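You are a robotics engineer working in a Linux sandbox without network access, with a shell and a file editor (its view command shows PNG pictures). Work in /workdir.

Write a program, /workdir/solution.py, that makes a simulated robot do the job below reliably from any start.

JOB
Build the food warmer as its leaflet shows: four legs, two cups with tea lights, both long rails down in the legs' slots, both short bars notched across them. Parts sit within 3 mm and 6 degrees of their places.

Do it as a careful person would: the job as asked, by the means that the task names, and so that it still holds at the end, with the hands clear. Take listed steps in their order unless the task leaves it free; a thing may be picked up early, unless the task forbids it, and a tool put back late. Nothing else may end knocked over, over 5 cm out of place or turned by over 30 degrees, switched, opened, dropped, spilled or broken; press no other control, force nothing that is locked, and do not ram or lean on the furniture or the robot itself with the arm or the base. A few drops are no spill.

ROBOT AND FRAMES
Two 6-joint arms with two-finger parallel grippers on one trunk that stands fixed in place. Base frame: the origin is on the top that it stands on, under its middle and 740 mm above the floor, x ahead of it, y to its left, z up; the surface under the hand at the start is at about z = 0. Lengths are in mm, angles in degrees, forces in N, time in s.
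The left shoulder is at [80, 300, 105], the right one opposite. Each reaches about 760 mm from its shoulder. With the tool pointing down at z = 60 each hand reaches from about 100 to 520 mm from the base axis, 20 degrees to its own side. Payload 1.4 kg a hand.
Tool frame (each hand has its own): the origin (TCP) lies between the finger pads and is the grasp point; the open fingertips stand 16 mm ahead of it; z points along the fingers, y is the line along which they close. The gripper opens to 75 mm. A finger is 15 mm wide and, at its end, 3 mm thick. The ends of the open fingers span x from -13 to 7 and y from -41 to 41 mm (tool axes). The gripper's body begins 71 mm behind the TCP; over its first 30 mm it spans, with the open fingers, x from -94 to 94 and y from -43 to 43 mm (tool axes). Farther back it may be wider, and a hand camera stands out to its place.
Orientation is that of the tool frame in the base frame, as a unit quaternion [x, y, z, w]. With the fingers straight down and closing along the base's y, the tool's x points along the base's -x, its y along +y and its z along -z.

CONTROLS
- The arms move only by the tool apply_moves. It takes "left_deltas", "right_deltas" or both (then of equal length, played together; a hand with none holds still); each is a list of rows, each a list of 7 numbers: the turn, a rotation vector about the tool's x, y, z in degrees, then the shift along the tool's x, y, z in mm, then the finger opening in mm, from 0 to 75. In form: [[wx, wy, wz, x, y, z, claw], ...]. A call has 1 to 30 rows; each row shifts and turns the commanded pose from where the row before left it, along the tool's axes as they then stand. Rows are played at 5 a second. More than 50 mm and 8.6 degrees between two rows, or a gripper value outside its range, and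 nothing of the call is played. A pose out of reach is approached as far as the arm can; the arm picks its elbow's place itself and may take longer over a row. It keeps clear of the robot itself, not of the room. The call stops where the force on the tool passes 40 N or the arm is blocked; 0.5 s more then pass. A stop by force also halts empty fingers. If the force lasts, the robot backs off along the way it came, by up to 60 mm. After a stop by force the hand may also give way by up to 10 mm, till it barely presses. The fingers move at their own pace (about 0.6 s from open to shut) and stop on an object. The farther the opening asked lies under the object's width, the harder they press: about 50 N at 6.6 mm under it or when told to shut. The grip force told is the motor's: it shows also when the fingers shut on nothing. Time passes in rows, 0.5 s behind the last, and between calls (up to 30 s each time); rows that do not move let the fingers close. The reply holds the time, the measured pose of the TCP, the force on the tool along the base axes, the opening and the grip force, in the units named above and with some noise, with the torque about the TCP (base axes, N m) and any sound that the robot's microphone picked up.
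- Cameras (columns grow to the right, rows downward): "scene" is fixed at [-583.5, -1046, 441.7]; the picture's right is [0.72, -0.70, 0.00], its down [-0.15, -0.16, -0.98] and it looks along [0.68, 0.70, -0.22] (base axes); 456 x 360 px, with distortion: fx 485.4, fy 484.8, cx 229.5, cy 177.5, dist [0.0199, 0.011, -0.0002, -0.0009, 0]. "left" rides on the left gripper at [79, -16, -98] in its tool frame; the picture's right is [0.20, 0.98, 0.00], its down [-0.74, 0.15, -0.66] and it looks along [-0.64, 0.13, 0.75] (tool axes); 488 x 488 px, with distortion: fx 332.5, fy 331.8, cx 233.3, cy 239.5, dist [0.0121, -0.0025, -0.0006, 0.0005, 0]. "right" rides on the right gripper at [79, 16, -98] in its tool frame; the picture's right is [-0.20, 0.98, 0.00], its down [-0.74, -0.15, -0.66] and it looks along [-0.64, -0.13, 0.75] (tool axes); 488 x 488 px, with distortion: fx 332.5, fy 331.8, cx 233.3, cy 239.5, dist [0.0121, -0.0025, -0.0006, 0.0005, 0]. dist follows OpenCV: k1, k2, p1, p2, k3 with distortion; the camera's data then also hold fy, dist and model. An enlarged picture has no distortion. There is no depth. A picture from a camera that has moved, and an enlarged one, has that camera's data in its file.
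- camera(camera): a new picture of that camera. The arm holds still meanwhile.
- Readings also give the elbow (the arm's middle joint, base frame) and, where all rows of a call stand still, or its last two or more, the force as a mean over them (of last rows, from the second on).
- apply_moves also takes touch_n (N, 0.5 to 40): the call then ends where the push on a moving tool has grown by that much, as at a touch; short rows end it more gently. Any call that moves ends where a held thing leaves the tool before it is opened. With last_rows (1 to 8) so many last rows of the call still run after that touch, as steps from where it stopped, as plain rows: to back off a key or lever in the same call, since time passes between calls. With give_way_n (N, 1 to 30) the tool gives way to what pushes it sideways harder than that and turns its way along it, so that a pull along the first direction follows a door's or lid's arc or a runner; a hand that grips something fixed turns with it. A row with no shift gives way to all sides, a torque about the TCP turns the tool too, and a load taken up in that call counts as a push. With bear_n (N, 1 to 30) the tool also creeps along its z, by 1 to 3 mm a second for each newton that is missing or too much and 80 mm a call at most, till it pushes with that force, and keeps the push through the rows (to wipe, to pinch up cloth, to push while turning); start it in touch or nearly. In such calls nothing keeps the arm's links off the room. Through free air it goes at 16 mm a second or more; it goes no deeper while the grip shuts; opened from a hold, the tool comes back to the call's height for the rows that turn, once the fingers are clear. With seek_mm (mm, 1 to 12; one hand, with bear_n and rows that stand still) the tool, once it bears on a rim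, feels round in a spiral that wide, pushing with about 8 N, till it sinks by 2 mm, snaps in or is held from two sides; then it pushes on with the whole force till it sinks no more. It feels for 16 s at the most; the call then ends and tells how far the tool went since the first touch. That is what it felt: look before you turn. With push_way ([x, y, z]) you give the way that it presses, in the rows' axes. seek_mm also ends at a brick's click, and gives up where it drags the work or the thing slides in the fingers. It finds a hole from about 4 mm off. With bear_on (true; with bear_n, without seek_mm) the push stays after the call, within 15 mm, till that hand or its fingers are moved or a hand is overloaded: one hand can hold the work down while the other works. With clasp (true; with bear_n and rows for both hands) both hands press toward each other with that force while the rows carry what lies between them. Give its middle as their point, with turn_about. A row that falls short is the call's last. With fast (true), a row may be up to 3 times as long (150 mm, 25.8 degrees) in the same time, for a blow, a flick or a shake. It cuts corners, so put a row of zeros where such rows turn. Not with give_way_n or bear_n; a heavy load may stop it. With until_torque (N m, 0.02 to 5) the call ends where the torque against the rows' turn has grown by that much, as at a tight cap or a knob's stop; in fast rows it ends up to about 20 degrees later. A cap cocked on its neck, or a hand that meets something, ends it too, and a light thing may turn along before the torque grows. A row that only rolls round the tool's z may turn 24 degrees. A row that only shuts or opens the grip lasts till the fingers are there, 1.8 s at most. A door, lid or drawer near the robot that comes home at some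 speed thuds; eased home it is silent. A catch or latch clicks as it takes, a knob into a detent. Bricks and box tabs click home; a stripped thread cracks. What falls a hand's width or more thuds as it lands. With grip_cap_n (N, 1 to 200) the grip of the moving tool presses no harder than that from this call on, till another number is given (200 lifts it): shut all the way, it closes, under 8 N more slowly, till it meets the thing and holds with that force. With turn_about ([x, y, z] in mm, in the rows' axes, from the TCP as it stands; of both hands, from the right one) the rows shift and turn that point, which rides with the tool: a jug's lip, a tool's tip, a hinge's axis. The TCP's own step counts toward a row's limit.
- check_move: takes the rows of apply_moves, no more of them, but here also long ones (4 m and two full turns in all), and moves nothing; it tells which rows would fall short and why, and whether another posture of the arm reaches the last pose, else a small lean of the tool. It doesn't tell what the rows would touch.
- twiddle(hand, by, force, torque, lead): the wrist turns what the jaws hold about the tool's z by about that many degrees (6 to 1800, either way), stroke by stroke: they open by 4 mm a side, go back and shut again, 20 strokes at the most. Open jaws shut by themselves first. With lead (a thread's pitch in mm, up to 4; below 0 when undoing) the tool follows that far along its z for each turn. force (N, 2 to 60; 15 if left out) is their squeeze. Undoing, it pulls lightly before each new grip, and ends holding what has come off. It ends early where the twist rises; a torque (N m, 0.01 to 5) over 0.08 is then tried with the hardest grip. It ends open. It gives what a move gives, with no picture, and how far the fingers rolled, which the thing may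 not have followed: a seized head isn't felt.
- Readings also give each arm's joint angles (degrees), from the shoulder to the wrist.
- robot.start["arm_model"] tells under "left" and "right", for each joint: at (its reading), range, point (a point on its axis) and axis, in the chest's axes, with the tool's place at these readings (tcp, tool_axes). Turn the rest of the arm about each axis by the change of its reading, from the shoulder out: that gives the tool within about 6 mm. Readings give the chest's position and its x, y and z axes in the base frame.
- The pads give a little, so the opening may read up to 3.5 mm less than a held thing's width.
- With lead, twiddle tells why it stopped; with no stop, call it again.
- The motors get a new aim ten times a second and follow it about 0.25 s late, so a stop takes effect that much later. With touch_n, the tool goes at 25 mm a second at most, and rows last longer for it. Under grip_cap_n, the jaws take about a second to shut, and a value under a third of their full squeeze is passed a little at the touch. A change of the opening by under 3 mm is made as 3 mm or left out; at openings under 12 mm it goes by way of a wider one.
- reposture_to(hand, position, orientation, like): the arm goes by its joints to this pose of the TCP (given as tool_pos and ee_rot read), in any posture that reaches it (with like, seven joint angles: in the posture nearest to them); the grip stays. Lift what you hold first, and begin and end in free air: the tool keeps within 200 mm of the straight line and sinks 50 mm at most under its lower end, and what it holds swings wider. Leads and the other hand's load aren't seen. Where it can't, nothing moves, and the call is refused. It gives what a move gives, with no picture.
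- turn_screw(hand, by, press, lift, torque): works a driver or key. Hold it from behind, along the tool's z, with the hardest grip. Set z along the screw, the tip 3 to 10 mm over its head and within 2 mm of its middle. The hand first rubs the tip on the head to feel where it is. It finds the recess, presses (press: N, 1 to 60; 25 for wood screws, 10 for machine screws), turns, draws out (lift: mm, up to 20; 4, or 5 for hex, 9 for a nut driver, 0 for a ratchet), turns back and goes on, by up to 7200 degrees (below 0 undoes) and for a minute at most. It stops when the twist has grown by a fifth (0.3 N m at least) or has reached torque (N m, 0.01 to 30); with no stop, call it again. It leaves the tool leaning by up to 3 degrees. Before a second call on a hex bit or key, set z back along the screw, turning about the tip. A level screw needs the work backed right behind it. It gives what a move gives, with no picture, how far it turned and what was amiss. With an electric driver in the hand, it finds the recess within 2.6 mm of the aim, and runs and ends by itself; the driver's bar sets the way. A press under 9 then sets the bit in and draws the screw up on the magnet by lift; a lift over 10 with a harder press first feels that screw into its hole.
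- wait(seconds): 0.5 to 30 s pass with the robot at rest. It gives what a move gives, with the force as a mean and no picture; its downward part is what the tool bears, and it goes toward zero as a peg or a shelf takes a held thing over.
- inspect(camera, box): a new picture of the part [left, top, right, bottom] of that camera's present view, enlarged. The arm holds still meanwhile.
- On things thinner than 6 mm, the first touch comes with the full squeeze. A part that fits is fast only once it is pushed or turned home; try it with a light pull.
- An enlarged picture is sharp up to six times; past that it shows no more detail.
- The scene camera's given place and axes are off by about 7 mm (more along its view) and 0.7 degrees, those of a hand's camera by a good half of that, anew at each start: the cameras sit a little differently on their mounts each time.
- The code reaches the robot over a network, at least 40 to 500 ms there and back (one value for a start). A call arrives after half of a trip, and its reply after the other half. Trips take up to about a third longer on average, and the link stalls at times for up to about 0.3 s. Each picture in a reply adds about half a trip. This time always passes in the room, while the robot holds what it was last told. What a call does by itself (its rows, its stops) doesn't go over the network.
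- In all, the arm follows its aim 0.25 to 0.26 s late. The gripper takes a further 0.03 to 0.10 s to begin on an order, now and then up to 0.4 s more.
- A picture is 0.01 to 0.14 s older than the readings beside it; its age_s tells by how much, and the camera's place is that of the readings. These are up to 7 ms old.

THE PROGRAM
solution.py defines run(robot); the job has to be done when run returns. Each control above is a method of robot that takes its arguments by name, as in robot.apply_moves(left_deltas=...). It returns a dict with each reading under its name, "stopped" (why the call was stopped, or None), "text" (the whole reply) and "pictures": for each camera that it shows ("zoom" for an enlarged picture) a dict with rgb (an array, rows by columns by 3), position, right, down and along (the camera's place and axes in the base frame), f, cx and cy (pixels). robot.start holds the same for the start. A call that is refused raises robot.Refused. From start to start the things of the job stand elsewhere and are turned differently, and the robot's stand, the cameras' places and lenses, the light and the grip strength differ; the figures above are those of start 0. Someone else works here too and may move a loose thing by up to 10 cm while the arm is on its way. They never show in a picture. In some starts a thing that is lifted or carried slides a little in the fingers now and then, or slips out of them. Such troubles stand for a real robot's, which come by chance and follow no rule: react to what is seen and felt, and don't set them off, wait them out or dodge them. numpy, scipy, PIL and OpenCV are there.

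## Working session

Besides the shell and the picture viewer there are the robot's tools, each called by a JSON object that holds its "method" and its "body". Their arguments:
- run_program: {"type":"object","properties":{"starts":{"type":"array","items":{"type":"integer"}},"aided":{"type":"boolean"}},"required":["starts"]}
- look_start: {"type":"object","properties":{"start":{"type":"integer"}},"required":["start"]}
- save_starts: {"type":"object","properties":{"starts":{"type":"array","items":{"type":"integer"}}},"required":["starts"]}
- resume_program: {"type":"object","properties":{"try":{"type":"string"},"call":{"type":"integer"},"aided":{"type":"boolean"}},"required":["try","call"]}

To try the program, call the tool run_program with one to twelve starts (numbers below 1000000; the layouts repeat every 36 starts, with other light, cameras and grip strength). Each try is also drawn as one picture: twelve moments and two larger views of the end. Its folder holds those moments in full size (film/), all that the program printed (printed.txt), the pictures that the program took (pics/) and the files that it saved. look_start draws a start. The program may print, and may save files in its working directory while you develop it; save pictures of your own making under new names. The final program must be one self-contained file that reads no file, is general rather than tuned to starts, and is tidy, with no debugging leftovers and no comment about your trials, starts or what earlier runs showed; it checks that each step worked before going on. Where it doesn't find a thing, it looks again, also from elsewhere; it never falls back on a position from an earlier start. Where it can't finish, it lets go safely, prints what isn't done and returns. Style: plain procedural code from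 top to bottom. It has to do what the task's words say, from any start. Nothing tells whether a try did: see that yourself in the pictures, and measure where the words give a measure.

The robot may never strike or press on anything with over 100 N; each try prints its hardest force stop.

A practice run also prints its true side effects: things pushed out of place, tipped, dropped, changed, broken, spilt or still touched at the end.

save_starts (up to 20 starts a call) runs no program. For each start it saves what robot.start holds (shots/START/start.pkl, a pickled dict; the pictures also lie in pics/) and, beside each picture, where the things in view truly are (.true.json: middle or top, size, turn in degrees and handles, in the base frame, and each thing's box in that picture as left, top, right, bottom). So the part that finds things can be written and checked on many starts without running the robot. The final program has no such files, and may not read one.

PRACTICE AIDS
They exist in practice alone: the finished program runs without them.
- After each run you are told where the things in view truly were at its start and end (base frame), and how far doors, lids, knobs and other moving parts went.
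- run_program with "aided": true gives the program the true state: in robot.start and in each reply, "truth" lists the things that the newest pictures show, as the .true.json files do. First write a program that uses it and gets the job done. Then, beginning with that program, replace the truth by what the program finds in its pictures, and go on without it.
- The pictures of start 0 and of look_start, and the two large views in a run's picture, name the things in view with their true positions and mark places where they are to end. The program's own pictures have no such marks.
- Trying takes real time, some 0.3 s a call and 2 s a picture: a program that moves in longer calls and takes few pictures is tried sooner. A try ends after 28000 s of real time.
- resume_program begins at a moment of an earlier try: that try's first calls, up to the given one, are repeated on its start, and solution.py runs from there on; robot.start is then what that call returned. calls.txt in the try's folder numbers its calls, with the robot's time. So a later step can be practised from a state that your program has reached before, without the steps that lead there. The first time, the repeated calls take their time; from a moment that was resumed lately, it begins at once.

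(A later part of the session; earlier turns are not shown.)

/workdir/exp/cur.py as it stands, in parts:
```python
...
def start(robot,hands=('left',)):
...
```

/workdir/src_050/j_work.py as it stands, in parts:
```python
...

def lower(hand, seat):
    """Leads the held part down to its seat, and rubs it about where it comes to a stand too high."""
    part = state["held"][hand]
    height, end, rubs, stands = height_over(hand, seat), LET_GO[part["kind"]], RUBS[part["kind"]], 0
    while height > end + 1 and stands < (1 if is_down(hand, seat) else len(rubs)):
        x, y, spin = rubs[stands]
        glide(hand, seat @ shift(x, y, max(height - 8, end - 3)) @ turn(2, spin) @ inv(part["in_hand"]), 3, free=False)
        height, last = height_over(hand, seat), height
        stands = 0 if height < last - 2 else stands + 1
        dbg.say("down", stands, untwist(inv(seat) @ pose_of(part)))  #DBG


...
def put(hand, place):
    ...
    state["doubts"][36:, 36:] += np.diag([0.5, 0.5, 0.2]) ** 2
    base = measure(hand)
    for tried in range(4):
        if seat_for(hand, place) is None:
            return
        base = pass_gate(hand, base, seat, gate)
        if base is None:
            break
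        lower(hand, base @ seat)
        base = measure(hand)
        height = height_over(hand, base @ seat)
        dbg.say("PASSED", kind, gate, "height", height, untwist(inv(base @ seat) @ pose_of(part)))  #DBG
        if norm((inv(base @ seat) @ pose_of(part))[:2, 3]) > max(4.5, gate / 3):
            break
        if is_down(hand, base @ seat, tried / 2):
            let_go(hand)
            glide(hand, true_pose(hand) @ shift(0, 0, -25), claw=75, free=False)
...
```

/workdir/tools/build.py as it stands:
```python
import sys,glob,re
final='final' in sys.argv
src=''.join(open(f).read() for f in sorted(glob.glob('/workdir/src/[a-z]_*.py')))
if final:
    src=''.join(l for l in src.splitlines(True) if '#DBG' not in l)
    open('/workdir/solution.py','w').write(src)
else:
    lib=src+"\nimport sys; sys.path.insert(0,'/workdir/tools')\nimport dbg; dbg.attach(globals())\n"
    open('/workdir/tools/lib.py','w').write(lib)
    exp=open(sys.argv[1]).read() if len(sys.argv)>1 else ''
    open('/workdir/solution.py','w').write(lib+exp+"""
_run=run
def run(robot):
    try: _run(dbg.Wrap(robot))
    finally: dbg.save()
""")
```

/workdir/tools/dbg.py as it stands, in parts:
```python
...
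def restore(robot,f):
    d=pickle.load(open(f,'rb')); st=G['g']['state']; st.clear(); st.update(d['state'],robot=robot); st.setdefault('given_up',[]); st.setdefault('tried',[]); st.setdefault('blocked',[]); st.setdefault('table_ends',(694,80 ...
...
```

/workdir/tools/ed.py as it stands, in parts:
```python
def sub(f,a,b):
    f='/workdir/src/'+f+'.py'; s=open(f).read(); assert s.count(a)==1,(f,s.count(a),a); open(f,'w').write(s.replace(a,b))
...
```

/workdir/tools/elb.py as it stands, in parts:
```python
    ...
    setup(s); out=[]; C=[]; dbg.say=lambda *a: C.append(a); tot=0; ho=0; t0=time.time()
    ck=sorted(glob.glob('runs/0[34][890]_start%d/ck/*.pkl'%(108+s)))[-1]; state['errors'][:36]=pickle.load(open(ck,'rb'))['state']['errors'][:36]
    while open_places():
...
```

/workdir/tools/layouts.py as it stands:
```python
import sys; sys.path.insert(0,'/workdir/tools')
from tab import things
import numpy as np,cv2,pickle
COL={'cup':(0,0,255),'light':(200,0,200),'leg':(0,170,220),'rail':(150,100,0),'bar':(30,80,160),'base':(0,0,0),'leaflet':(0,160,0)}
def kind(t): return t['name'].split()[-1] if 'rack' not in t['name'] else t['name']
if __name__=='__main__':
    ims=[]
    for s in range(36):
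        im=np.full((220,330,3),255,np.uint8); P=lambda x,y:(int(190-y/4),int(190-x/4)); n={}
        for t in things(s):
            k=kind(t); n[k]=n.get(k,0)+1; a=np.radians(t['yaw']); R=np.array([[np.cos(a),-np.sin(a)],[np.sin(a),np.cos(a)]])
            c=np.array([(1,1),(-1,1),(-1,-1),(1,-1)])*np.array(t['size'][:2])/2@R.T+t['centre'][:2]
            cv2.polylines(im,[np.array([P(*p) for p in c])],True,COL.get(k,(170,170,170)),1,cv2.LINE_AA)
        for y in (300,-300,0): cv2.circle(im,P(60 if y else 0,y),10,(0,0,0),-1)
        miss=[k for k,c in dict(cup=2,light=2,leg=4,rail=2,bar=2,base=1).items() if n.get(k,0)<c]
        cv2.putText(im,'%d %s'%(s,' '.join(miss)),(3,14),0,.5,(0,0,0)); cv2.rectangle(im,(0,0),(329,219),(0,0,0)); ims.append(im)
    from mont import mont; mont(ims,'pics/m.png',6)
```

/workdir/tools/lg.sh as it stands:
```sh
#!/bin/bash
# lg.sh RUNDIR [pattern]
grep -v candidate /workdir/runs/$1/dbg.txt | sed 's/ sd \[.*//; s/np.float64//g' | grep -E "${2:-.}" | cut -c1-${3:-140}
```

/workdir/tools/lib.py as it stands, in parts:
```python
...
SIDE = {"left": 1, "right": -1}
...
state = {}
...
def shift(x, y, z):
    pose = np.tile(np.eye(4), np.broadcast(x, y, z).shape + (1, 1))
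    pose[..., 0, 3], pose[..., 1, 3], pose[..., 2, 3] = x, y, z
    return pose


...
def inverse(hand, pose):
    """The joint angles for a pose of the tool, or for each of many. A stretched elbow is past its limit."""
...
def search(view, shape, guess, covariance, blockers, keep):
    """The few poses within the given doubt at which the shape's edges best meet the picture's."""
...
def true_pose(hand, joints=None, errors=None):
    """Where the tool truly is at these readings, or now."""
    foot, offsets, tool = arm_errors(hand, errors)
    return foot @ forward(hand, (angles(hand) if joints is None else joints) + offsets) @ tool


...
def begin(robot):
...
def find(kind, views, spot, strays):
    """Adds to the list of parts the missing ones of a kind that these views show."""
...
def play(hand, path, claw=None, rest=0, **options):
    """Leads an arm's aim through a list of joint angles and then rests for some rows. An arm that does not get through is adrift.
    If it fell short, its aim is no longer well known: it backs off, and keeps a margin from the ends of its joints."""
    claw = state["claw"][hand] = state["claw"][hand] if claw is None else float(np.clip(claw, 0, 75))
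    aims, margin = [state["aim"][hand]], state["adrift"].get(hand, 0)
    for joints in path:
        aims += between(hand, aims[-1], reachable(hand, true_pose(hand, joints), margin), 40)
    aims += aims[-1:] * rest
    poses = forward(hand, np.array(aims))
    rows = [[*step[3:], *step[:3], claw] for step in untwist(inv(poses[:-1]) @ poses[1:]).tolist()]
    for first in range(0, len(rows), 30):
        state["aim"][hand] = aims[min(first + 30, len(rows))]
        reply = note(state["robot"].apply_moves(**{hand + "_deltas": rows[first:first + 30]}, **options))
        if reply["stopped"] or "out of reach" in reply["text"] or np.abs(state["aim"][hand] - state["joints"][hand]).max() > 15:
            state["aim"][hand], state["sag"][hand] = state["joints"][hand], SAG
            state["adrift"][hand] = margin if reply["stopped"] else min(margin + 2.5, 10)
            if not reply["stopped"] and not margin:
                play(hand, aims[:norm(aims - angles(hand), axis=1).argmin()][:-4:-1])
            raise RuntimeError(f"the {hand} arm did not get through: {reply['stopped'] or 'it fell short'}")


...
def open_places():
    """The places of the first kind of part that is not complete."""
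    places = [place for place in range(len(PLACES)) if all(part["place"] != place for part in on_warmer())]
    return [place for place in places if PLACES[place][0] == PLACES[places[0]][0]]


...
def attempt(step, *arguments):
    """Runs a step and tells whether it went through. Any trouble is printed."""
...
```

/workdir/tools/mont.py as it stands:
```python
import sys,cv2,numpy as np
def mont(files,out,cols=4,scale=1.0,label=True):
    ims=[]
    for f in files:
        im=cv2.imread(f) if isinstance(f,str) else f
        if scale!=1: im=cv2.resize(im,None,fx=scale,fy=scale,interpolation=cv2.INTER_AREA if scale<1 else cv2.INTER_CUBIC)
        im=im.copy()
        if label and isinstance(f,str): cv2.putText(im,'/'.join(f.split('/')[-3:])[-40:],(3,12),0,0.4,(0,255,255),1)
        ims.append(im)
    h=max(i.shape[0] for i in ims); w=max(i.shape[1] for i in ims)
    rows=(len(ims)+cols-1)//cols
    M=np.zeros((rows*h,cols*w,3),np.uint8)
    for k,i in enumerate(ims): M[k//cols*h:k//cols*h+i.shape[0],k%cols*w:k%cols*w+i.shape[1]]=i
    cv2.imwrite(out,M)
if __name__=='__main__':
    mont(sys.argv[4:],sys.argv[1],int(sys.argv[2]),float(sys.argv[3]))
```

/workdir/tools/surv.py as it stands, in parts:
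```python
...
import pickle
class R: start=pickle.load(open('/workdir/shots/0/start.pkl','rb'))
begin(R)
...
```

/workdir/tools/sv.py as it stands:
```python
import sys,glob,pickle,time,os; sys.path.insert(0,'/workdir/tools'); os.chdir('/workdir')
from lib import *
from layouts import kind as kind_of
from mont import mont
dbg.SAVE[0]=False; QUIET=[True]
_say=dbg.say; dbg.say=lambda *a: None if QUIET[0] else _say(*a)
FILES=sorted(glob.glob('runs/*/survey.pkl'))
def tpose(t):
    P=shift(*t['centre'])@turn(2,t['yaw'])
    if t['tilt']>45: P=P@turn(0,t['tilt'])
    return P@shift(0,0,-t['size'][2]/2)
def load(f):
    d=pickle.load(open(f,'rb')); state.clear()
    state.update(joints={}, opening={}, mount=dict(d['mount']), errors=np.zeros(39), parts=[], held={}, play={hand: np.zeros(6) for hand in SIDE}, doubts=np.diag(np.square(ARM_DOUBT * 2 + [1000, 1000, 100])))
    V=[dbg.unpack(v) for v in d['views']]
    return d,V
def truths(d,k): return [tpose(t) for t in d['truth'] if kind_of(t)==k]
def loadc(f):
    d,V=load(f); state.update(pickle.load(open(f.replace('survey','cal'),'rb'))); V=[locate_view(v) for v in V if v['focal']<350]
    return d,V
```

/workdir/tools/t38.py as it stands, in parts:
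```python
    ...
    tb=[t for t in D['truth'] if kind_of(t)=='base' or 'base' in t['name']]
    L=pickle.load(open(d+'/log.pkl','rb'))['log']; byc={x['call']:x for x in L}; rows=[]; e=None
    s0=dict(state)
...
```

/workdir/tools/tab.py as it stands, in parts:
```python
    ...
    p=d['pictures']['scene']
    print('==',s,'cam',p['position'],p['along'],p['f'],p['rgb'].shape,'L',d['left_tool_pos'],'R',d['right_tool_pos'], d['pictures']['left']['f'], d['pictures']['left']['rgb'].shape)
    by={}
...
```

```bash
cd /workdir && cat > /tmp/h4.py <<'E'
from sv import *
import glob
class R: start=pickle.load(open('shots/0/start.pkl','rb'))
begin(R)
d='runs/050_start251'
L=pickle.load(open(d+'/log.pkl','rb'))
if isinstance(L,tuple): L=L[0]
if isinstance(L,dict): L=L['log']
state['errors']=pickle.load(open(sorted(glob.glob(d+'/ck/*.pkl'))[-1],'rb'))['state']['errors']
print(state['errors'][:18].round(1))
idx=[i for i,l in enumerate(L) if 'out of reach' in l['r'].get('text','')]
for i in range(idx[0]-4,idx[-1]+4):
    l=L[i]; tx=l['r']['text']; k=tx.find('(row')
    print(l['call'],l['aim']['left'].round(),l['q']['left'].round(),l['r']['left_tool_pos'],tx[k:tx.find('\n',k)] if k>0 else '')
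E
PYTHONPATH=$PYTHONPATH:/workdir/tools python /tmp/h4.py | head -50; tools/lg.sh 050_start251 "TROUBLE|jobs|CHECK|PASSED|gripped|PUT" | head -30
```

```text
[ 1.   2.5 -2.6  0.2 -0.3  0.   0.2  0.4 -0.4  0.7 -0.2 -1.3 -1.1  0.  -0.7 -0.1 -0.2 -0. ]
127 [  60.  -12.  -18.   76.  -36. -108.] [  60.  -12.  -18.   76.  -36. -108.] [316.2, 480.6, 415.1] 
128 [  60.  -12.  -18.   76.  -36. -108.] [  60.  -12.  -18.   76.  -36. -108.] [316.2, 480.6, 415.2] 
129 [-72. -33.  27.  62. -19.  12.] [-71. -32.  26.  63. -20.  10.] [80.9, 88.4, 197.0] 
130 [-90. -36.  33.  60. -16.  28.] [-89. -35.  32.  61. -18.  28.] [33.5, 96.9, 172.8] 
131 [-90. -36.  61.  33. -16.  26.] [-89. -37.  53.  43. -17.  27.] [32.2, 97.7, 82.0] (row 7: the arm would meet the robot's body; short by 4.0 mm and 0.0 degrees)
132 [-90. -37.  41.  54. -16.  26.] [-89. -38.  43.  50. -17.  26.] [32.8, 89.3, 131.6] 
133 [-89. -35.  30.  61. -18.  27.] [-89. -35.  32.  57. -17.  27.] [33.4, 82.0, 174.1] 
134 [ 43. -14. -13.  75. -35. -93.] [ 44. -16. -10.  73. -34. -90.] [344.3, 392.1, 381.8] 
135 [  61.  -11.  -19.   77.  -37. -109.] [  63.  -13.  -15.   75.  -38. -107.] [309.2, 486.8, 408.4] 
136 [  61.  -11.  -19.   77.  -37. -109.] [  61.  -13.  -17.   75.  -37. -107.] [315.2, 479.9, 415.0] 
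137 [-108.  -43.   32.   58.   12.  -11.] [-107.  -42.   30.   60.   11.  -12.] [22.0, 103.6, 203.3] 
138 [-108.  -43.   32.   58.   12.  -11.] [-107.  -42.   30.   60.   11.  -11.] [22.7, 103.5, 203.3] 
139 [-108.  -47.   68.   28.   12.  -13.] [-108.  -48.   60.   36.   11.  -13.] [19.6, 100.1, 80.3] (row 10: the arm would meet the robot's body; short by 19.0 mm and 2.0 degrees)
140 [-108.  -48.   51.   44.   12.  -13.] [-108.  -49.   54.   41.   12.  -13.] [20.2, 96.4, 116.4] 
141 [-107.  -43.   34.   56.   11.  -12.] [-109.  -45.   36.   54.   12.  -13.] [18.9, 99.5, 188.8] 
142 [  61.  -11.  -19.   77.  -37. -109.] [  62.  -12.  -16.   75.  -37. -107.] [312.4, 491.9, 407.0] 
143 [  61.  -11.  -19.   77.  -37. -109.] [  63.  -12.  -16.   75.  -38. -107.] [311.9, 491.4, 408.2] 
144 [  61.  -11.  -19.   77.  -37. -109.] [  61.  -12.  -17.   76.  -37. -107.] [317.8, 483.9, 408.2] 
145 [-72. -33.  27.  62. -19.  12.] [-71. -33.  26.  63. -20.  10.] [80.2, 89.3, 197.1] 
146 [-90. -36.  33.  60. -16.  28.] [-89. -35.  32.  61. -18.  28.] [31.3, 97.1, 170.8] 
147 [-90. -36.  61.  33. -16.  26.] [-90. -37.  54.  42. -17.  27.] [31.6, 95.7, 78.8] (row 8: the arm would meet the robot's body; short by 14.0 mm and 0.0 degrees)
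148 [-90. -38.  44.  51. -16.  26.] [-89. -38.  47.  47. -17.  27.] [32.2, 90.8, 112.3] 
149 [-89. -34.  31.  61. -18.  28.] [-89. -35.  33.  58. -17.  27.] [34.1, 86.2, 167.4] 
150 [ 43. -14. -13.  75. -35. -92.] [ 43. -16.  -9.  72. -34. -91.] [346.6, 390.1, 381.7] 
[ 84  406s] jobs cup [('left', 0, (5.1)), ('left', 1, (4.8))]
[ 94  457s] gripped cup 46.10
[112  513s] PASSED cup 6.10 height 0.42 [ 0.02 -0.85  0.42 -0.08  0.07  0.2 ]
[118  528s] CHECK cup 0.73 [ 0.07 -0.86  0.58 -0.13 -0.06 -0.  ] free 0.73 [ 0.03 -0.84  0.62 -0.13 -0.03 -0.  ]
[118  528s] jobs cup [('right', 1, (7.0))]
[125  546s] jobs cup [('left', 1, (15.3))]
[132  562s] TROUBLE the left arm did not get through: it fell short
[136  570s] jobs cup [('left', 1, (16.6))]
[140  578s] TROUBLE the left arm did not get through: it fell short
[144  589s] jobs cup [('left', 1, (19.2))]
[148  597s] TROUBLE the left arm did not get through: it fell short
[152  607s] jobs cup [('right', 1, (20.5))]
[164  641s] gripped cup 46.30
[178  690s] PASSED cup 6.10 height 0.45 [ 0.97 -0.49  0.45  0.2  -0.16 -0.07]
[184  710s] CHECK cup 0.86 [ 1.62 -0.23  0.29  0.17 -0.01  0.  ] free 0.85 [ 1.62 -0.22  0.3   0.19 -0.03 14.88]
[184  711s] jobs light [('left', 2, (6.4)), ('left', 3, (6.0))]
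[195  747s] gripped light 37.10
[210  794s] PASSED light 15 height 0.97 [-0.38  0.07  0.97  0.14  0.29  0.08]
[216  809s] CHECK light 0.75 [ 0.36 -0.99  0.69  0.23 -0.06 -0.  ] free 0.75 [ 0.2  -0.91  0.83  0.32  0.05 -0.  ]
[216  809s] jobs light [('left', 3, (6.2))]
[229  836s] gripped light 36.90
[244  883s] PASSED light 15 height 2.18 [-2.66 -1.39  2.18  0.28  0.78 -0.19]
[250  909s] CHECK light 0.74 [-1.29 -1.17  0.13  0.25 -0.08 -0.  ] free 0.74 [ -1.37  -1.09   0.22   0.33   0.11 -44.98]
[253  935s] CHECK light 0.70 [-1.56 -0.94  0.34  0.07  0.02 -0.  ] free 0.70 [ -1.59  -0.86   0.4    0.09   0.09 -45.13]
[256  956s] CHECK light 0.74 [-1.61 -0.78  0.51  0.1   0.02 -0.  ] free 0.75 [ -1.62  -0.63   0.62   0.15   0.09 -45.1 ]
[256  956s] TROUBLE a light does not sit in its place
[256  956s] jobs light [('right', 3, (8.8))]
[268  991s] gripped light 36.70
[284 1050s] PASSED light 15 height 1.58 [-0.89  0.16  1.58 -0.75  4.14  0.1 ]
[290 1082s] CHECK light 0.80 [ 2.44  0.31 -0.13  0.24  0.23 -0.  ] free 0.80 [ 2.44  0.4  -0.2   0.33  0.27 -0.  ]
```

```bash
cd /workdir && tools/lg.sh 050_start242 "TROUBLE|jobs|detours|CHECK|PASSED|gripped|PUT|hover" 150 | tail -62
```

```text
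[592 2486s] gripped rail 5.30
[611 2565s] gripped rail 5.30
[632 2642s] hover [ 0.92 -0.15 -0.4  -0.52  0.6   0.16]
[636 2673s] PASSED rail 14 height -0.68 [-0.95  0.27 -0.79  0.45  0.07 -0.02]
[644 2700s] CHECK rail 0.72 [ 0.49 -0.77 -0.03 -1.14  0.06  0.15] free 0.72 [   0.49   -0.78   -0.04   -0.17   -1.74 -179.85]
[644 2700s] jobs bar [('left', 11, (5.7))]
[657 2729s] gripped bar 5.30
[675 2777s] hover [ 0.73 -1.45 -1.36  0.02 -0.26  0.08]
[682 2796s] hover [-0.47  0.15 -1.15  0.21  0.01  0.5 ]
[689 2826s] PASSED bar 24 height -0.84 [ 1.58  0.3  -1.03 -0.07 -0.17  0.35]
[696 2859s] CHECK bar 0.72 [-0.37 -1.36 -0.47 -1.21  0.08  0.24] free 0.74 [-0.27 -1.53 -0.68 -1.12  0.4  -0.06]
[696 2859s] jobs bar []
[696 2863s] detours bar [('right', (45.2))]
[710 2897s] gripped bar 5.30
[726 2939s] gripped bar 5.60
[745 2994s] hover [ 0.82 -1.16  0.34 -0.12  0.1   0.11]
[759 3035s] PASSED bar 24 height 11.50 [-0.56  0.25  9.3  -1.63  1.98 -1.15]
[769 3071s] hover [ 0.52  0.17  0.41 -0.12  1.18 -0.15]
[783 3120s] PASSED bar 11.60 height 9.69 [-0.26  0.18  8.75 -1.25  0.86 -1.43]
[790 3154s] hover [ 0.73  0.27  0.52  0.21  0.92 -0.13]
[807 3222s] PASSED bar 11.60 height 7.46 [ 0.66 -0.43  7.   -0.72  0.42 -1.02]
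[813 3255s] hover [ 1.12  1.   -0.46  0.32 -0.11  0.2 ]
[823 3294s] hover [ 0.96  0.51 -0.89  0.04  0.21 -0.59]
[834 3330s] PASSED bar 11.60 height 8.42 [ 0.49 -0.7   7.83 -1.25  0.54 -1.05]
[835 3341s] TROUBLE a bar does not go in
[850 3382s] hover [ 0.4  -0.95 -0.65 -0.4   0.59  0.43]
[861 3421s] PASSED bar 24 height 11.94 [-1.52  1.01 11.91 -0.51  0.03 -1.33]
[866 3449s] hover [ 0.47  0.63 -1.09  0.19  0.09 -0.25]
[877 3499s] PASSED bar 11.60 height 12.76 [ 0.28  0.77 12.32 -0.76  0.4  -0.95]
[884 3536s] hover [-0.62  0.35 -1.41  0.09 -0.25 -0.76]
[891 3563s] hover [ 1.19  0.58  0.31  0.23 -0.44 -0.28]
[902 3627s] PASSED bar 11.60 height 12.20 [-1.35  0.83 12.03 -0.52  0.15 -1.1 ]
[907 3671s] hover [ 0.84  0.75  0.06  0.18 -0.61 -0.2 ]
[918 3721s] PASSED bar 11.60 height 12.84 [-2.12  0.82 12.34 -0.47  0.45 -1.14]
[919 3741s] TROUBLE a bar does not go in
[940 3789s] hover [-0.63 -0.25 -0.61  0.75  0.47 -0.15]
[952 3826s] PASSED bar 24 height 12.03 [-2.    0.63 11.83 -1.53 -0.16 -1.05]
[958 3849s] hover [ 1.26  0.26  0.34 -0.04 -0.6  -0.53]
[970 3886s] PASSED bar 11.60 height 14.23 [-0.66 -0.05 10.93 -0.9   2.96 -1.41]
[979 3923s] hover [-0.49  0.6  -0.64 -0.3  -2.31 -0.42]
[983 3949s] hover [-0.12  0.62 -0.32  0.05 -0.09 -0.38]
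[994 3989s] PASSED bar 11.60 height 13.31 [-1.53  0.27  9.57 -1.02  3.36 -1.08]
[1002 4018s] hover [ 1.36  0.36  0.11 -0.03  0.22  0.08]
[1016 4073s] PASSED bar 11.60 height 8.73 [-3.77  0.06  7.26 -0.85  1.32 -1.2 ]
[1017 4085s] TROUBLE a bar does not go in
[1017 4085s] PUT DOWN bar 0.81 [ 332.75  222.63   59.02  -67.99   -7.33 -154.39]
[1032 4151s] jobs bar []
[1032 4154s] detours bar [('left', (44.8))]
[1042 4193s] gripped bar 5.30
[1061 4245s] gripped bar 5.60
[1085 4318s] gripped bar 5.60
[1106 4373s] gripped bar 5.30
[1113 4394s] TROUBLE the right arm did not get through: stopped in row 13 (right hand): the held thing left the tool; the commanded pose is now the me
[1125 4447s] jobs bar []
[1125 4450s] detours bar [('right', (30.4))]
[1143 4494s] gripped bar 23.20
[1159 4541s] gripped bar 5.30
[1179 4594s] hover [ 0.19 -0.93  0.24 -0.1   0.01  0.55]
[1191 4636s] PASSED bar 24 height 13.01 [-0.19 -5.59 12.48 -1.92  0.51 -2.08]
[1205 4678s] hover [-0.1  -0.08  0.4   0.74 -0.51 -0.06]
[1212 4704s] PASSED bar 11.60 height 4.64 [-2.03 -0.51  2.46 -0.77  1.95 -0.02]
[1220 4727s] CHECK bar 0.74 [ 0.18 -1.4  -0.3  -0.92 -0.03 -0.48] free 0.75 [-0.07 -1.74 -0.78 -0.69 -0.51 -0.05]
```

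```bash
cd /workdir && cat > /tmp/h5.py <<'E'
from sv import *
import glob
class R: start=pickle.load(open('shots/0/start.pkl','rb'))
begin(R)
d='runs/050_start242'
L=pickle.load(open(d+'/log.pkl','rb'))
if isinstance(L,tuple): L=L[0]
if isinstance(L,dict): L=L['log']
state['errors']=pickle.load(open(sorted(glob.glob(d+'/ck/*.pkl'))[-1],'rb'))['state']['errors']
print(state['errors'][:36].round(1))
for l in L:
    if 738<=l['call']<=785 or 1176<=l['call']<=1212:
        h=min(SIDE,key=lambda h:l['r'][h+'_tool_pos'][2])
        T=true_pose(h,l['q'][h])
        print(l['call'],h[0],'aim',l['aim'][h].round(1),'real',inverse(h,T).round(),'aimreal',inverse(h,true_pose(h,l['aim'][h]))[2:4].round(),'lean %.0f'%np.degrees(np.arccos(-T[2,2])),np.round(l['r'][h+'_wrist_force']))
E
PYTHONPATH=$PYTHONPATH:/workdir/tools python /tmp/h5.py | awk 'NR==1||NR%2==0' | cut -c1-170; tools/lg.sh 050_start242 "." 150 | awk -F'[][ ]+' '$2>=740 && $2<=785' | head -50; ls runs/050_start242/pics | sed -n 1,3p; ls runs/050_start242/fits | wc -l
```

```text
[-11.5   5.5   1.1   0.7  -0.2   0.    0.5   0.1   0.1  -2.8  -2.2  -1.   -1.4   0.3  -1.3   0.1  -0.2  -0.   15.4   0.7  -2.3  -0.4  -0.5   0.    0.2   0.8  -0.1   4.1
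  -0.8  -1.   -0.7  -0.4  -0.1  -0.1  -0.3   0. ]
740 l aim [  1.7  45.  -47.   77.  -58.3  77.4] real [  3.  44. -41.  76. -57.  78.] aimreal [-41.  73.] lean 58 [-0.  0.  0.]
742 l aim [  1.7  48.7 -47.   79.1 -58.9  78.4] real [  3.  44. -42.  75. -58.  78.] aimreal [-41.  75.] lean 58 [-3. -0.  1.]
746 l aim [  1.7  50.2 -47.4  79.  -58.4  79.1] real [  3.  45. -41.  75. -58.  79.] aimreal [-41.  75.] lean 58 [-3. -1.  0.]
748 l aim [  1.3  44.8 -41.3  73.2 -55.6  77.4] real [  3.  45. -38.  72. -57.  79.] aimreal [-36.  70.] lean 58 [9. 3. 2.]
750 l aim [  1.3  44.5 -39.   71.2 -55.6  77.4] real [  3.  44. -34.  69. -57.  78.] aimreal [-34.  68.] lean 58 [9. 3. 1.]
752 l aim [  2.8  48.6 -40.4  73.8 -55.7  80.1] real [  3.  44. -34.  69. -58.  79.] aimreal [-35.  70.] lean 59 [-5. -4. -0.]
754 l aim [  1.2  40.8 -31.5  64.8 -55.2  74.2] real [  3.  41. -28.  64. -57.  76.] aimreal [-27.  62.] lean 58 [8. 4. 1.]
756 l aim [  2.5  52.9 -48.2  79.4 -59.2  82.5] real [  3.  48. -41.  75. -59.  81.] aimreal [-42.  75.] lean 59 [-10.  -2.  -0.]
760 l aim [  1.6  49.7 -45.1  77.6 -56.6  81.7] real [  3.  46. -38.  73. -58.  81.] aimreal [-39.  74.] lean 58 [-5. -0.  0.]
762 l aim [  1.6  45.9 -44.5  76.6 -58.7  77.7] real [  3.  45. -38.  73. -57.  79.] aimreal [-39.  73.] lean 58 [ 9.  1. -0.]
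764 l aim [  1.6  45.9 -44.5  76.6 -58.9  78.3] real [  3.  45. -38.  73. -57.  79.] aimreal [-39.  73.] lean 58 [ 7.  2. -1.]
766 l aim [  1.6  45.9 -44.3  76.4 -58.1  78.3] real [  3.  45. -38.  73. -57.  79.] aimreal [-39.  73.] lean 58 [4. 0. 0.]
770 l aim [  1.6  49.8 -44.1  76.4 -58.1  78.3] real [  3.  45. -38.  73. -57.  79.] aimreal [-38.  73.] lean 58 [-1.  0.  0.]
772 l aim [  0.8  49.7 -45.2  74.8 -54.   77.1] real [  2.  46. -39.  73. -56.  79.] aimreal [-39.  71.] lean 56 [-7. -1.  0.]
774 l aim [  2.3  49.5 -41.8  76.4 -54.7  79.8] real [  3.  45. -37.  71. -56.  79.] aimreal [-36.  73.] lean 56 [ 3. -1.  2.]
776 l aim [  2.3  49.4 -40.9  75.6 -54.1  79.8] real [  3.  45. -36.  71. -57.  79.] aimreal [-35.  72.] lean 58 [6. 0. 6.]
778 l aim [  0.6  41.5 -34.5  67.5 -53.6  74. ] real [  2.  41. -30.  65. -56.  76.] aimreal [-30.  64.] lean 57 [9. 2. 1.]
780 l aim [  2.   53.9 -51.4  81.6 -57.6  82.1] real [  3.  48. -42.  76. -57.  81.] aimreal [-44.  77.] lean 57 [-9. -2. -0.]
784 l aim [  1.1  51.2 -49.4  80.8 -55.3  81.2] real [  2.  47. -41.  75. -56.  81.] aimreal [-43.  76.] lean 56 [-5. -2.  0.]
1176 l aim [ -3.3  50.4 -51.1  74.2 -55.7  70.2] real [ -2.  45. -44.  71. -55.  71.] aimreal [-44.  69.] lean 57 [-0.  1. -0.]
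1180 l aim [ -3.3  51.7 -51.2  74.2 -55.3  70.1] real [ -2.  46. -44.  71. -55.  71.] aimreal [-44.  69.] lean 57 [-2.  0. -0.]
1182 l aim [ -3.3  47.6 -47.7  71.6 -55.9  72.3] real [ -2.  46. -41.  69. -55.  71.] aimreal [-41.  67.] lean 57 [10.  1.  1.]
1184 l aim [ -2.   50.5 -45.   72.  -56.   72.9] real [ -2.  46. -39.  67. -56.  72.] aimreal [-39.  68.] lean 57 [-4. -1. -1.]
1186 l aim [ -3.7  43.4 -37.6  63.3 -52.8  67.6] real [ -2.  43. -34.  62. -55.  69.] aimreal [-32.  60.] lean 57 [8. 2. 0.]
1188 l aim [ -2.3  54.9 -54.3  77.6 -56.3  75.2] real [ -2.  49. -45.  72. -56.  75.] aimreal [-46.  72.] lean 57 [-8. -1. -3.]
1192 l aim [ -3.2  53.3 -53.7  76.7 -54.5  74. ] real [ -2.  48. -45.  71. -55.  74.] aimreal [-46.  71.] lean 57 [-7. -1. -4.]
1194 l aim [ -3.2  50.5 -54.   78.8 -53.9  70.6] real [ -2.  48. -45.  72. -55.  71.] aimreal [-46.  74.] lean 56 [ 2. -0. -3.]
1196 l aim [ -3.2  50.5 -54.4  79.6 -53.9  71. ] real [ -2.  48. -46.  73. -55.  71.] aimreal [-46.  74.] lean 56 [ 2. -0. -4.]
1198 l aim [ -3.2  50.5 -53.5  79.  -55.8  70.4] real [ -2.  48. -45.  73. -55.  71.] aimreal [-46.  74.] lean 56 [9. 2. 1.]
1200 l aim [ -3.2  52.9 -53.   76.5 -55.4  69.7] real [ -2.  48. -45.  72. -55.  71.] aimreal [-45.  71.] lean 56 [-5. -0. -2.]
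1202 l aim [ -3.2  52.  -53.   78.8 -55.4  71.7] real [ -2.  48. -45.  72. -55.  71.] aimreal [-45.  74.] lean 56 [ 1. -0. -1.]
1206 l aim [ -3.2  53.4 -52.4  77.5 -55.3  71.5] real [ -2.  48. -44.  72. -55.  71.] aimreal [-45.  72.] lean 56 [ 3. -0.  0.]
1208 l aim [ -2.3  45.4 -42.5  68.4 -56.3  69.9] real [ -2.  44. -36.  65. -56.  70.] aimreal [-37.  65.] lean 57 [10.  1.  0.]
1210 l aim [ -2.5  49.3 -40.3  66.5 -53.6  71.9] real [ -2.  45. -35.  64. -56.  71.] aimreal [-35.  62.] lean 57 [5. 1. 6.]
[741 2982s] settle 2 [-0.4   0.91  0.37  0.09  0.08 -0.06]
[743 2985s] settle 2 [-0.08  0.74 -0.64  0.03 -0.08  0.27]
[745 2987s] fit 513 bar share 0.70 off [ 0.12 -0.03 -0.07  0.6  -0.05 -0.02]
[745 2990s] fit 514 ends share 0.71 off [ 0.07  0.01 -0.02  0.01 -0.02 -0.  ]
[745 2992s] fit 515 warmer share 0.50 off [-0.58 -0.51 -0.03 -0.11  0.17 -0.16]
[745 2994s] fit 516 warmer share 0.50 off [-0.59 -0.52 -0.03 -0.11  0.17 -0.16]
[745 2994s] hover [ 0.82 -1.16  0.34 -0.12  0.1   0.11]
[746 3001s] stroke [ 0.78 -1.06 27.84 -0.67  0.17  0.08]
[747 3002s] stroke [ 0.94 -1.09 17.17  0.35  0.01 -0.12]
[748 3004s] down 0 [ 2.11 -0.44 13.83 -0.7  -0.6  -0.08]
[749 3007s] down 0 [-0.04 -0.65  9.53 -0.42  0.12 -0.23]
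[750 3009s] down 0 [ 0.24 -0.51  7.3  -0.94 -0.22  0.04]
[751 3011s] down 1 [ 0.06 -1.    6.58 -0.88  0.52  0.09]
[752 3013s] down 2 [ 0.76 -1.03  6.63 -1.22  0.47 -0.25]
[753 3015s] down 3 [-0.72 -0.96  5.9  -0.37  0.63  0.29]
[754 3018s] down 4 [ 0.25 -0.52  7.51 -1.97  0.22  1.17]
[755 3020s] down 5 [ 0.27 -1.18  7.   -0.58  0.06  1.45]
[756 3023s] down 6 [-0.63 -1.44  7.94 -0.18  0.61 -1.31]
[757 3026s] down 7 [-0.15 -0.5   8.2  -1.49  0.29 -1.43]
[759 3028s] fit 517 bar share 0.72 off [-0.01 -0.14  3.07  0.27  2.21  0.05]
[759 3031s] fit 518 ends share 0.74 off [-0.03  0.    0.1   0.01  0.08 -0.  ]
[759 3033s] fit 519 warmer share 0.51 off [ 0.3  -0.31  1.19 -0.46 -0.07 -0.33]
[759 3035s] fit 520 warmer share 0.52 off [ 0.33 -0.36  1.28 -0.57 -0.09 -0.36]
[759 3035s] PASSED bar 24 height 11.50 [-0.56  0.25  9.3  -1.63  1.98 -1.15]
[767 3055s] settle 7 [-0.44  0.21 -0.51  0.08 -0.95 -0.13]
[769 3057s] fit 521 bar share 0.65 off [-0.05 -0.17 -0.27  0.28 -0.21  0.05]
[769 3064s] fit 522 bar share 0.65 off [ 0.17 -0.11 -3.45  0.51 -2.5   0.03]
[769 3067s] fit 523 ends share 0.65 off [-0.   -0.    0.02 -0.    0.01 -0.  ]
[769 3069s] fit 524 warmer share 0.51 off [-0.15  0.01  0.46 -0.07  0.01 -0.06]
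[769 3071s] fit 525 warmer share 0.51 off [-0.16  0.03  0.46 -0.07  0.01 -0.06]
[769 3071s] hover [ 0.52  0.17  0.41 -0.12  1.18 -0.15]
[770 3084s] stroke [ 0.43 -0.37 17.59 -0.88  1.49 -0.12]
[771 3085s] stroke [ 0.05  0.28 13.48 -0.13  1.43 -0.01]
[772 3087s] down 0 [-0.   -0.95  9.59 -0.41  0.24 -0.14]
[773 3089s] down 1 [ 0.16 -0.28  9.24 -0.84  0.12 -0.1 ]
[774 3091s] down 0 [ 0.66  0.31  6.39 -0.73  0.09 -0.17]
[775 3095s] down 1 [-0.63 -0.25  6.12 -0.54  0.34 -0.05]
[776 3098s] down 2 [ 0.43  0.28  6.74 -0.6   1.28 -0.13]
[777 3101s] down 3 [-1.   -0.81  7.25 -0.17  1.34  0.29]
[778 3103s] down 4 [ 0.14  0.29  8.33 -1.85  0.45  1.26]
[779 3106s] down 5 [-0.07 -0.64  7.44 -0.83  0.34  1.4 ]
[780 3109s] down 6 [-0.84 -1.09  8.66 -0.19  1.04 -1.2 ]
[781 3112s] down 7 [-0.13 -0.07  8.94 -1.04  0.5  -1.48]
[783 3115s] fit 526 bar share 0.71 off [-0.07 -0.13  0.68  0.1   0.48  0.01]
[783 3118s] fit 527 ends share 0.72 off [-0.01 -0.    0.02  0.01  0.01  0.  ]
[783 3120s] fit 528 warmer share 0.55 off [ 0.56 -0.13  0.98 -0.21 -0.21 -0.1 ]
[783 3120s] PASSED bar 11.60 height 9.69 [-0.26  0.18  8.75 -1.25  0.86 -1.43]
000_left.json
000_left.png
000_right.json
1965
```

```bash
cd /workdir && python - <<'E'
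import glob,re,collections
G=dict(cup=4.1,light=6,leg=6,rail=4,bar=6)
seqs=collections.defaultdict(list)
for f in sorted(glob.glob('runs/0[345]*/dbg.txt')):
    if int(f[5:8])<38: continue
    cur=[];kind=None
    for l in open(f):
        m=re.search(r'PASSED (\w+) \S+ height (\S+)',l)
        if m: kind=m[1]; cur.append(float(m[2]))
        elif cur and ('CHECK' in l or 'TROUBLE' in l):
            seqs[kind].append((len(cur),'ok' if 'CHECK' in l else 'slip' if 'held thing' in l or 'left the' in l else 'fail',f[5:17])); cur=[]
for k,v in seqs.items():
    print(k,sorted(collections.Counter((a,b) for a,b,_ in v).items()),[c for a,b,c in v if b=='fail' or a>2])
E
for d in runs/038* runs/039* runs/040* runs/041* runs/050*; do cat $d/printed.txt | grep -v "is built" | sed 's/stopped in row [0-9]* ([a-z]* hand)//; s/the \(left\|right\) arm/arm/' | cut -c1-80; done | sort | uniq -c | sort -rn | head -20
```

```text
cup [((1, 'ok'), 100)] []
light [((1, 'ok'), 101)] []
leg [((1, 'ok'), 197), ((2, 'ok'), 3), ((4, 'fail'), 1)] ['039_start125']
rail [((1, 'fail'), 1), ((1, 'ok'), 99), ((2, 'ok'), 5)] ['039_start121']
bar [((1, 'ok'), 89), ((2, 'ok'), 11), ((3, 'fail'), 2), ((4, 'fail'), 3)] ['039_start123', '039_start123', '050_start242', '050_start242', '050_start242']
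     14 arm did not get through: : the held thing left the tool; the commanded pose is n
     13 arm did not get through: it fell short
      7 a light is no longer where it was
      5 a bar does not go in
      4 a rail does not sit in its place
      3 no light is within reach
      3 no cup is within reach
      3 a cup is no longer where it was
      2 a leg does not go in
      1 a rail does not go in
      1 a light does not sit in its place
```

```bash
cd /workdir && cat exp/res.py; ls runs/050_start242/ck | tr '\n' ' ' | cut -c300-; sed -n 60,70p tools/dbg.py; cat > /tmp/e.py <<'E'
import sys; sys.path.insert(0,'/workdir/tools')
from ed import *
sub('j_work','def lower(hand, seat):','def lower(hand, seat, width):')
sub('j_work','and rubs it about where it comes to a stand too high."""','and rubs it about, so many times as wide as usual, where it stands too high."""')
sub('j_work','seat @ shift(x, y, max(height - 8, end - 3))','seat @ shift(width * x, width * y, max(height - 8, end - 3))')
sub('j_work','lower(hand, base @ seat)','lower(hand, base @ seat, 1 + tried / 2)')
E
python /tmp/e.py; grep -n "def lower" -A11 src/j_work.py
```

```text
def run(robot):
    import glob, os
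    best = []
    for f in glob.glob("/workdir/runs/*/ck/*.pkl"):
        n = int(os.path.basename(f)[:4]); d = os.path.dirname(os.path.dirname(f))
        if os.path.exists(d + "/calls.txt"):
            t = [float(l.split()[1]) for l in open(d + "/calls.txt") if l.split()[0] == str(n)]
            if t: best.append((round(abs(t[0] - robot.start["time"]), 1), -os.path.getmtime(f), f))
    print(min(best))
    dbg.restore(robot, min(best)[2])
    work()
17.pkl 1024.pkl 1043.pkl 1067.pkl 1091.pkl 1112.pkl 1113.pkl 1117.pkl 1144.pkl 1165.pkl 
    g=G['g']; say('PARTS',*[off(p['kind'],g['pose_of'](p)) for p in g['state']['parts']],'base',g['state']['errors'][36:])
def keep(views):
    st=G['g']['state']; say('fixtures',*[np.linalg.inv(b[0])[:3,3] for b in st['fixtures']]); say('table',st['table_ends']); say('errors',st['errors'][:18],st['errors'][18:36])
    if SAVE[0]: pickle.dump(dict(views=[pack(v) for v in views],truth=TRUTH,state={k:v for k,v in st.items() if k not in('robot','reply')}),open('surveyed.pkl','wb'))
def checkpoint():
    st=G['g']['state']
    if not SAVE[0]: return
    os.makedirs('ck',exist_ok=True); say('CK',CALLS[0],'placed',len(G['g']['on_warmer']()),'held',[(h,p['kind']) for h,p in st['held'].items()])
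    pickle.dump(dict(state={k:v for k,v in st.items() if k!='robot'},truth=TRUTH,calls=CALLS[0],n=N[0]),open('ck/%04d.pkl'%CALLS[0],'wb'))
def restore(robot,f):
    d=pickle.load(open(f,'rb')); st=G['g']['state']; st.clear(); st.update(d['state'],robot=robot); st.setdefault('given_up',[]); st.setdefault('tried',[]); st.setdefault('blocked',[]); st.setdefault('table_ends',(694,800)); TRUTH[:]=d['truth']; CALLS[0]=d['calls']; N[0]=d['n']
187:def lower(hand, seat, width):
188-    """Leads the held part down to its seat, and rubs it about, so many times as wide as usual, where it stands too high."""
189-    part = state["held"][hand]
190-    height, end, rubs, stands = height_over(hand, seat), LET_GO[part["kind"]], RUBS[part["kind"]], 0
191-    while height > end + 1 and stands < (1 if is_down(hand, seat) else len(rubs)):
192-        x, y, spin = rubs[stands]
193-        glide(hand, seat @ shift(width * x, width * y, max(height - 8, end - 3)) @ turn(2, spin) @ inv(part["in_hand"]), 3, free=False)
194-        height, last = height_over(hand, seat), height
195-        stands = 0 if height < last - 2 else stands + 1
196-        dbg.say("down", stands, untwist(inv(seat) @ pose_of(part)))  #DBG
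197-
198-
```

```bash
cd /workdir && ls runs/050_start242/ck | tr '\n' ' ' | sed 's/.pkl//g' | cut -c150-; cat > exp/bar.py <<'E'


def run(robot):
    dbg.restore(robot, "/workdir/runs/050_start242/ck/0835.pkl")
    dbg.SAVE[0] = False
    say = dbg.say
    def loud(*a):
        if a[0] in ("PASSED", "CHECK", "down"):
            print(*[np.round(x, 1) if not isinstance(x, str) else x for x in a])
    dbg.say = loud
    for _ in range(2):
        if open_places():
            attempt(next_step, open_places())
E
python tools/build.py exp/bar.py; tools/lg.sh 050_start242 "CK" | tail -12
```

```text
 0732 0835 0919 1017 1024 1043 1067 1091 1112 1113 1117 1144 1165 
[919 3741s] CK 919 placed 11 held [('left', 'bar')]
[1017 4085s] CK 1017 placed 11 held [('left', 'bar')]
[1024 4104s] CK 1024 placed 11 held []
[1043 4196s] CK 1043 placed 11 held [('left', 'bar')]
[1067 4258s] CK 1067 placed 11 held [('right', 'bar')]
[1091 4334s] CK 1091 placed 11 held [('left', 'bar')]
[1112 4390s] CK 1112 placed 11 held [('right', 'bar')]
[1113 4394s] CK 1113 placed 11 held [('right', 'bar')]
[1117 4404s] CK 1117 placed 11 held []
[1144 4497s] CK 1144 placed 11 held [('right', 'bar')]
[1165 4555s] CK 1165 placed 11 held [('left', 'bar')]
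[1220 4727s] CHECK bar 0.74 [ 0.18 -1.4  -0.3  -0.92 -0.03 -0.48] free 0.75 [-0.07 -1.74 -0.78 -0.69 -0.51 -0.05]
```

{"method": "resume_program", "body": {"try": "050_start242", "call": 835}}

```text
start 242: the program ran to its end; ended at 2355 s after 206 calls; force stops 0; side effects: warmer rail1 is still touched; warmer bar1 is still touched; picture: runs/051_start242/film.png
truly, at the start (base frame, mm): cast iron warmer base middle [519.0, 130.0, 18.0], turned 9.0 degrees; slotted brass leg middle [378.0, 390.0, 52.0], turned -72.0 degrees; slotted brass leg middle [439.0, 409.0, 52.0], turned 18.0 degrees; slotted brass leg middle [398.0, 329.0, 52.0], turned 17.0 degrees; slotted brass leg middle [458.0, 349.0, 52.0], turned -72.0 degrees; long steel rail middle [354.0, 120.0, 12.0], turned 102.0 degrees; short copper bar middle [141.0, -209.0, 12.0], turned -91.0 degrees; red candle cup middle [283.0, 352.0, 10.0], turned -20.0 degrees; tea light middle [245.0, 159.0, 12.0], turned 93.0 degrees; long steel rail middle [460.0, -153.0, 12.0], turned -92.0 degrees; short copper bar middle [188.0, 32.0, 12.0], turned -13.0 degrees; red candle cup middle [168.0, 382.0, 10.0], turned -145.0 degrees; tea light middle [205.0, 240.0, 12.0], turned 172.0 degrees; leg rack middle [418.0, 369.0, 14.0], turned -72.0 degrees; white nozzle middle [311.0, -386.0, 28.0], turned -90.0 degrees; square post middle [435.0, -445.0, 104.0], turned -90.0 degrees
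truly, at the end (base frame, mm): cast iron warmer base middle [519.0, 130.0, 18.0], turned 9.0 degrees; slotted brass leg middle [422.0, 170.0, 57.0], turned -171.0 degrees; slotted brass leg middle [599.0, 199.0, 57.0], turned 9.0 degrees; slotted brass leg middle [617.0, 89.0, 57.0], turned 9.0 degrees; slotted brass leg middle [439.0, 60.0, 57.0], turned 9.0 degrees; long steel rail middle [529.0, 73.0, 94.0], turned -171.0 degrees; short copper bar middle [479.0, 121.0, 94.0], turned -81.0 degrees; red candle cup middle [559.0, 136.0, 23.0], turned -177.0 degrees; tea light middle [559.0, 137.0, 30.0], turned 123.0 degrees; long steel rail middle [511.0, 183.0, 94.0], turned 9.0 degrees; short copper bar middle [562.0, 135.0, 100.0], turned 99.0 degrees; red candle cup middle [479.0, 124.0, 23.0], turned 119.0 degrees; tea light middle [478.0, 124.0, 30.0], turned 136.0 degrees; leg rack middle [422.0, 371.0, 14.0], turned -74.0 degrees; square post middle [435.0, -445.0, 104.0], turned -90.0 degrees; square post middle [435.0, -545.0, 104.0], turned -90.0 degrees
-1.2]
down 7 [-0.3  1.9 12.5 -0.4  0.3 -1.4]
PASSED bar 24 height 12.0 [-1.1  0.8 11.9 -0.9 -0.1 -1.2]
down 1 [-1.9  0.9 11.8 -0.2  0.3 -0.2]
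down 2 [-0.4  0.4 11.2 -0.8  1.1 -0.5]
down 3 [-2.1  0.5 11.9  0.4  1.1  0.2]
down 4 [-2.   1.7 13.  -0.8  1.2  1.2]
down 5 [-2.2 -0.1 12.3  0.4  1.   1.3]
down 6 [-1.1 -0.4 11.3  0.9  0.4 -1. ]
down 7 [-1.   1.  12.  -0.9  0.6 -1.4]
PASSED bar 11.6 height 12.0 [-1.4  1.3 11.9 -1.1  0.1 -1.4]
down 1 [-1.5  0.9 12.8 -0.1  1.1 -0.1]
down 0 [ 5.   0.8  8.9 -0.1  0.8 -0.5]
down 0 [3.  0.8 6.4 0.1 0.4 0.1]
down 1 [2.2 0.6 4.9 0.6 0.7 0.4]
PASSED bar 11.6 height 14.2 [ 2.4  0.5  9.9  0.1  3.8 -0.2]
down 0 [ 0.5  0.2  8.6 -0.6  0.9  0.1]
down 1 [ 0.5  0.3  8.5 -0.3  0.8  0.3]
down 2 [ 2.4  0.2  8.3 -0.8  0.7 -0.4]
down 3 [-1.5 -0.1  6.4  0.8  0.8  0.8]
down 4 [-0.1  1.2  8.4 -2.   0.9  1.6]
down 5 [-0.3 -0.9  7.3  0.7  0.5  1.5]
down 6 [ 0.3 -1.8  7.5  1.2  0.6 -1.1]
down 7 [ 0.7  0.7  8.  -1.4  0.6 -1.4]
PASSED bar 11.6 height 7.9 [ 0.4 -0.2  7.3 -1.3  0.6 -1.4]
a bar does not go in
down 0 [ 0.   1.5 16.4 -0.1 -0.   0.1]
down 0 [-0.3  1.5 11.6  0.1  0.1  0. ]
down 1 [-0.7  1.3 11.7  0.1  0.3  0. ]
down 2 [-0.3  1.  11.3 -0.4  0.5 -0.3]
down 3 [-2.8  0.6 12.5  0.5  1.2  0.3]
down 4 [-2.3  1.2 13.2 -1.3  0.8  1.1]
down 5 [-2.1  0.4 12.6  0.   0.6  1.2]
down 6 [-1.8  0.5 11.7  0.4  0.3 -1.3]
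down 7 [-1.7  1.7 12.4 -0.4  0.4 -1.4]
PASSED bar 24 height 12.1 [-4.   0.8 12.  -0.8  0.1 -1.5]
down 1 [-1.   0.3 12.4 -0.6  0.5 -0.1]
down 2 [ 0.5 -0.3 12.1 -1.1  0.5 -0.3]
down 3 [-2.5 -0.4 12.3  0.   1.2  0.3]
down 4 [-1.6  0.8 13.3 -1.7  0.8  1.1]
down 5 [-1.7 -0.5 12.4  0.2  0.6  1.2]
down 6 [-1.  -0.8 11.9  0.4  0.2 -1.3]
down 7 [-0.8  0.8 12.5 -1.2  0.4 -1.4]
PASSED bar 11.6 height 11.9 [-1.8  0.9 11.9 -1.1  0.1 -1.2]
down 1 [-1.   0.8 12.6 -0.5  0.3 -0.1]
down 0 [ 6.2 -0.1  9.4 -0.4  0.3 -0.2]
down 1 [ 2.3  0.7 10.1 -0.1  0.5  0.5]
down 0 [ 5.4 -0.4  6.6 -0.3  0.2 -0.1]
down 1 [ 2.8  0.5  7.  -0.1  0.3  0.5]
down 2 [ 5.3  0.2  5.8 -0.5  0.2  0. ]
down 3 [ 1.1 -0.1  5.8  0.7  0.4  1. ]
down 4 [ 2.   0.7  7.2 -1.3  0.4  1.7]
down 5 [ 2.  -0.2  6.4  0.9  0.1  1.9]
down 6 [ 1.6  0.   6.5  1.1 -0.2 -1.1]
down 7 [ 1.8  1.1  6.5 -1.6  0.  -1.2]
PASSED bar 11.6 height 13.6 [ 4.3  0.3  9.8 -1.9  3.4 -0.9]
down 1 [-0.8  0.8 12.8 -0.5  0.2 -0. ]
down 0 [ 3.4 -0.1  8.6 -0.3  1.4 -0.4]
down 0 [ 1.   0.3  6.7 -0.4  0.1  0.1]
down 1 [ 0.   0.3  5.3 -0.2  0.3  0.1]
PASSED bar 11.6 height 13.4 [-0.3 -0.   9.7 -0.6  3.4  0.1]
a bar does not go in
```

```bash
cd /workdir; grep -v "^down" runs/051_start242/printed.txt | cut -c1-140
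```

```text
PASSED bar 24 height 12.0 [-1.1  0.8 11.9 -0.9 -0.1 -1.2]
PASSED bar 11.6 height 12.0 [-1.4  1.3 11.9 -1.1  0.1 -1.4]
PASSED bar 11.6 height 14.2 [ 2.4  0.5  9.9  0.1  3.8 -0.2]
PASSED bar 11.6 height 7.9 [ 0.4 -0.2  7.3 -1.3  0.6 -1.4]
a bar does not go in
PASSED bar 24 height 12.1 [-4.   0.8 12.  -0.8  0.1 -1.5]
PASSED bar 11.6 height 11.9 [-1.8  0.9 11.9 -1.1  0.1 -1.2]
PASSED bar 11.6 height 13.6 [ 4.3  0.3  9.8 -1.9  3.4 -0.9]
PASSED bar 11.6 height 13.4 [-0.3 -0.   9.7 -0.6  3.4  0.1]
a bar does not go in
```

```bash
cd /workdir && cp src_050/j_work.py src/j_work.py && diff -rq src src_050; python tools/build.py final && cmp solution.py /tmp/final_050.py && echo same; grep -c "dbg\|DBG\|open(\|pickle" solution.py; wc -l solution.py; head -32 solution.py
```

```text
same
0
1990 solution.py
"""Builds the food warmer: cups, tea lights, legs, rails and bars, in the order of its leaflet.

Poses are 4 x 4 matrices in the base frame, in mm and degrees. Parts are found by their colour and
measured by fitting their edges to the hand cameras' pictures. A part's frame lies in the middle of its
underside, with x along its length or its slot.
"""
import itertools

import cv2
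import numpy as np
from numpy.linalg import inv, norm
from scipy.spatial import ConvexHull, cKDTree
from scipy.spatial.transform import Rotation

SIDE = {"left": 1, "right": -1}
OTHER = {"left": "right", "right": "left"}
CORNERS = ((1, 1), (-1, 1), (-1, -1), (1, -1))
state = {}


# ---------------------------------------------------------------- poses and solids

def turn(axis, degrees):
    """A turn about axis 0, 1 or 2. Like shift, it also takes arrays."""
    angle = np.radians(degrees)
    i, j = (axis + 1) % 3, (axis + 2) % 3
    pose = np.tile(np.eye(4), np.shape(angle) + (1, 1))
    pose[..., i, i] = pose[..., j, j] = np.cos(angle)
    pose[..., j, i] = np.sin(angle)
    pose[..., i, j] = -np.sin(angle)
    return pose
```

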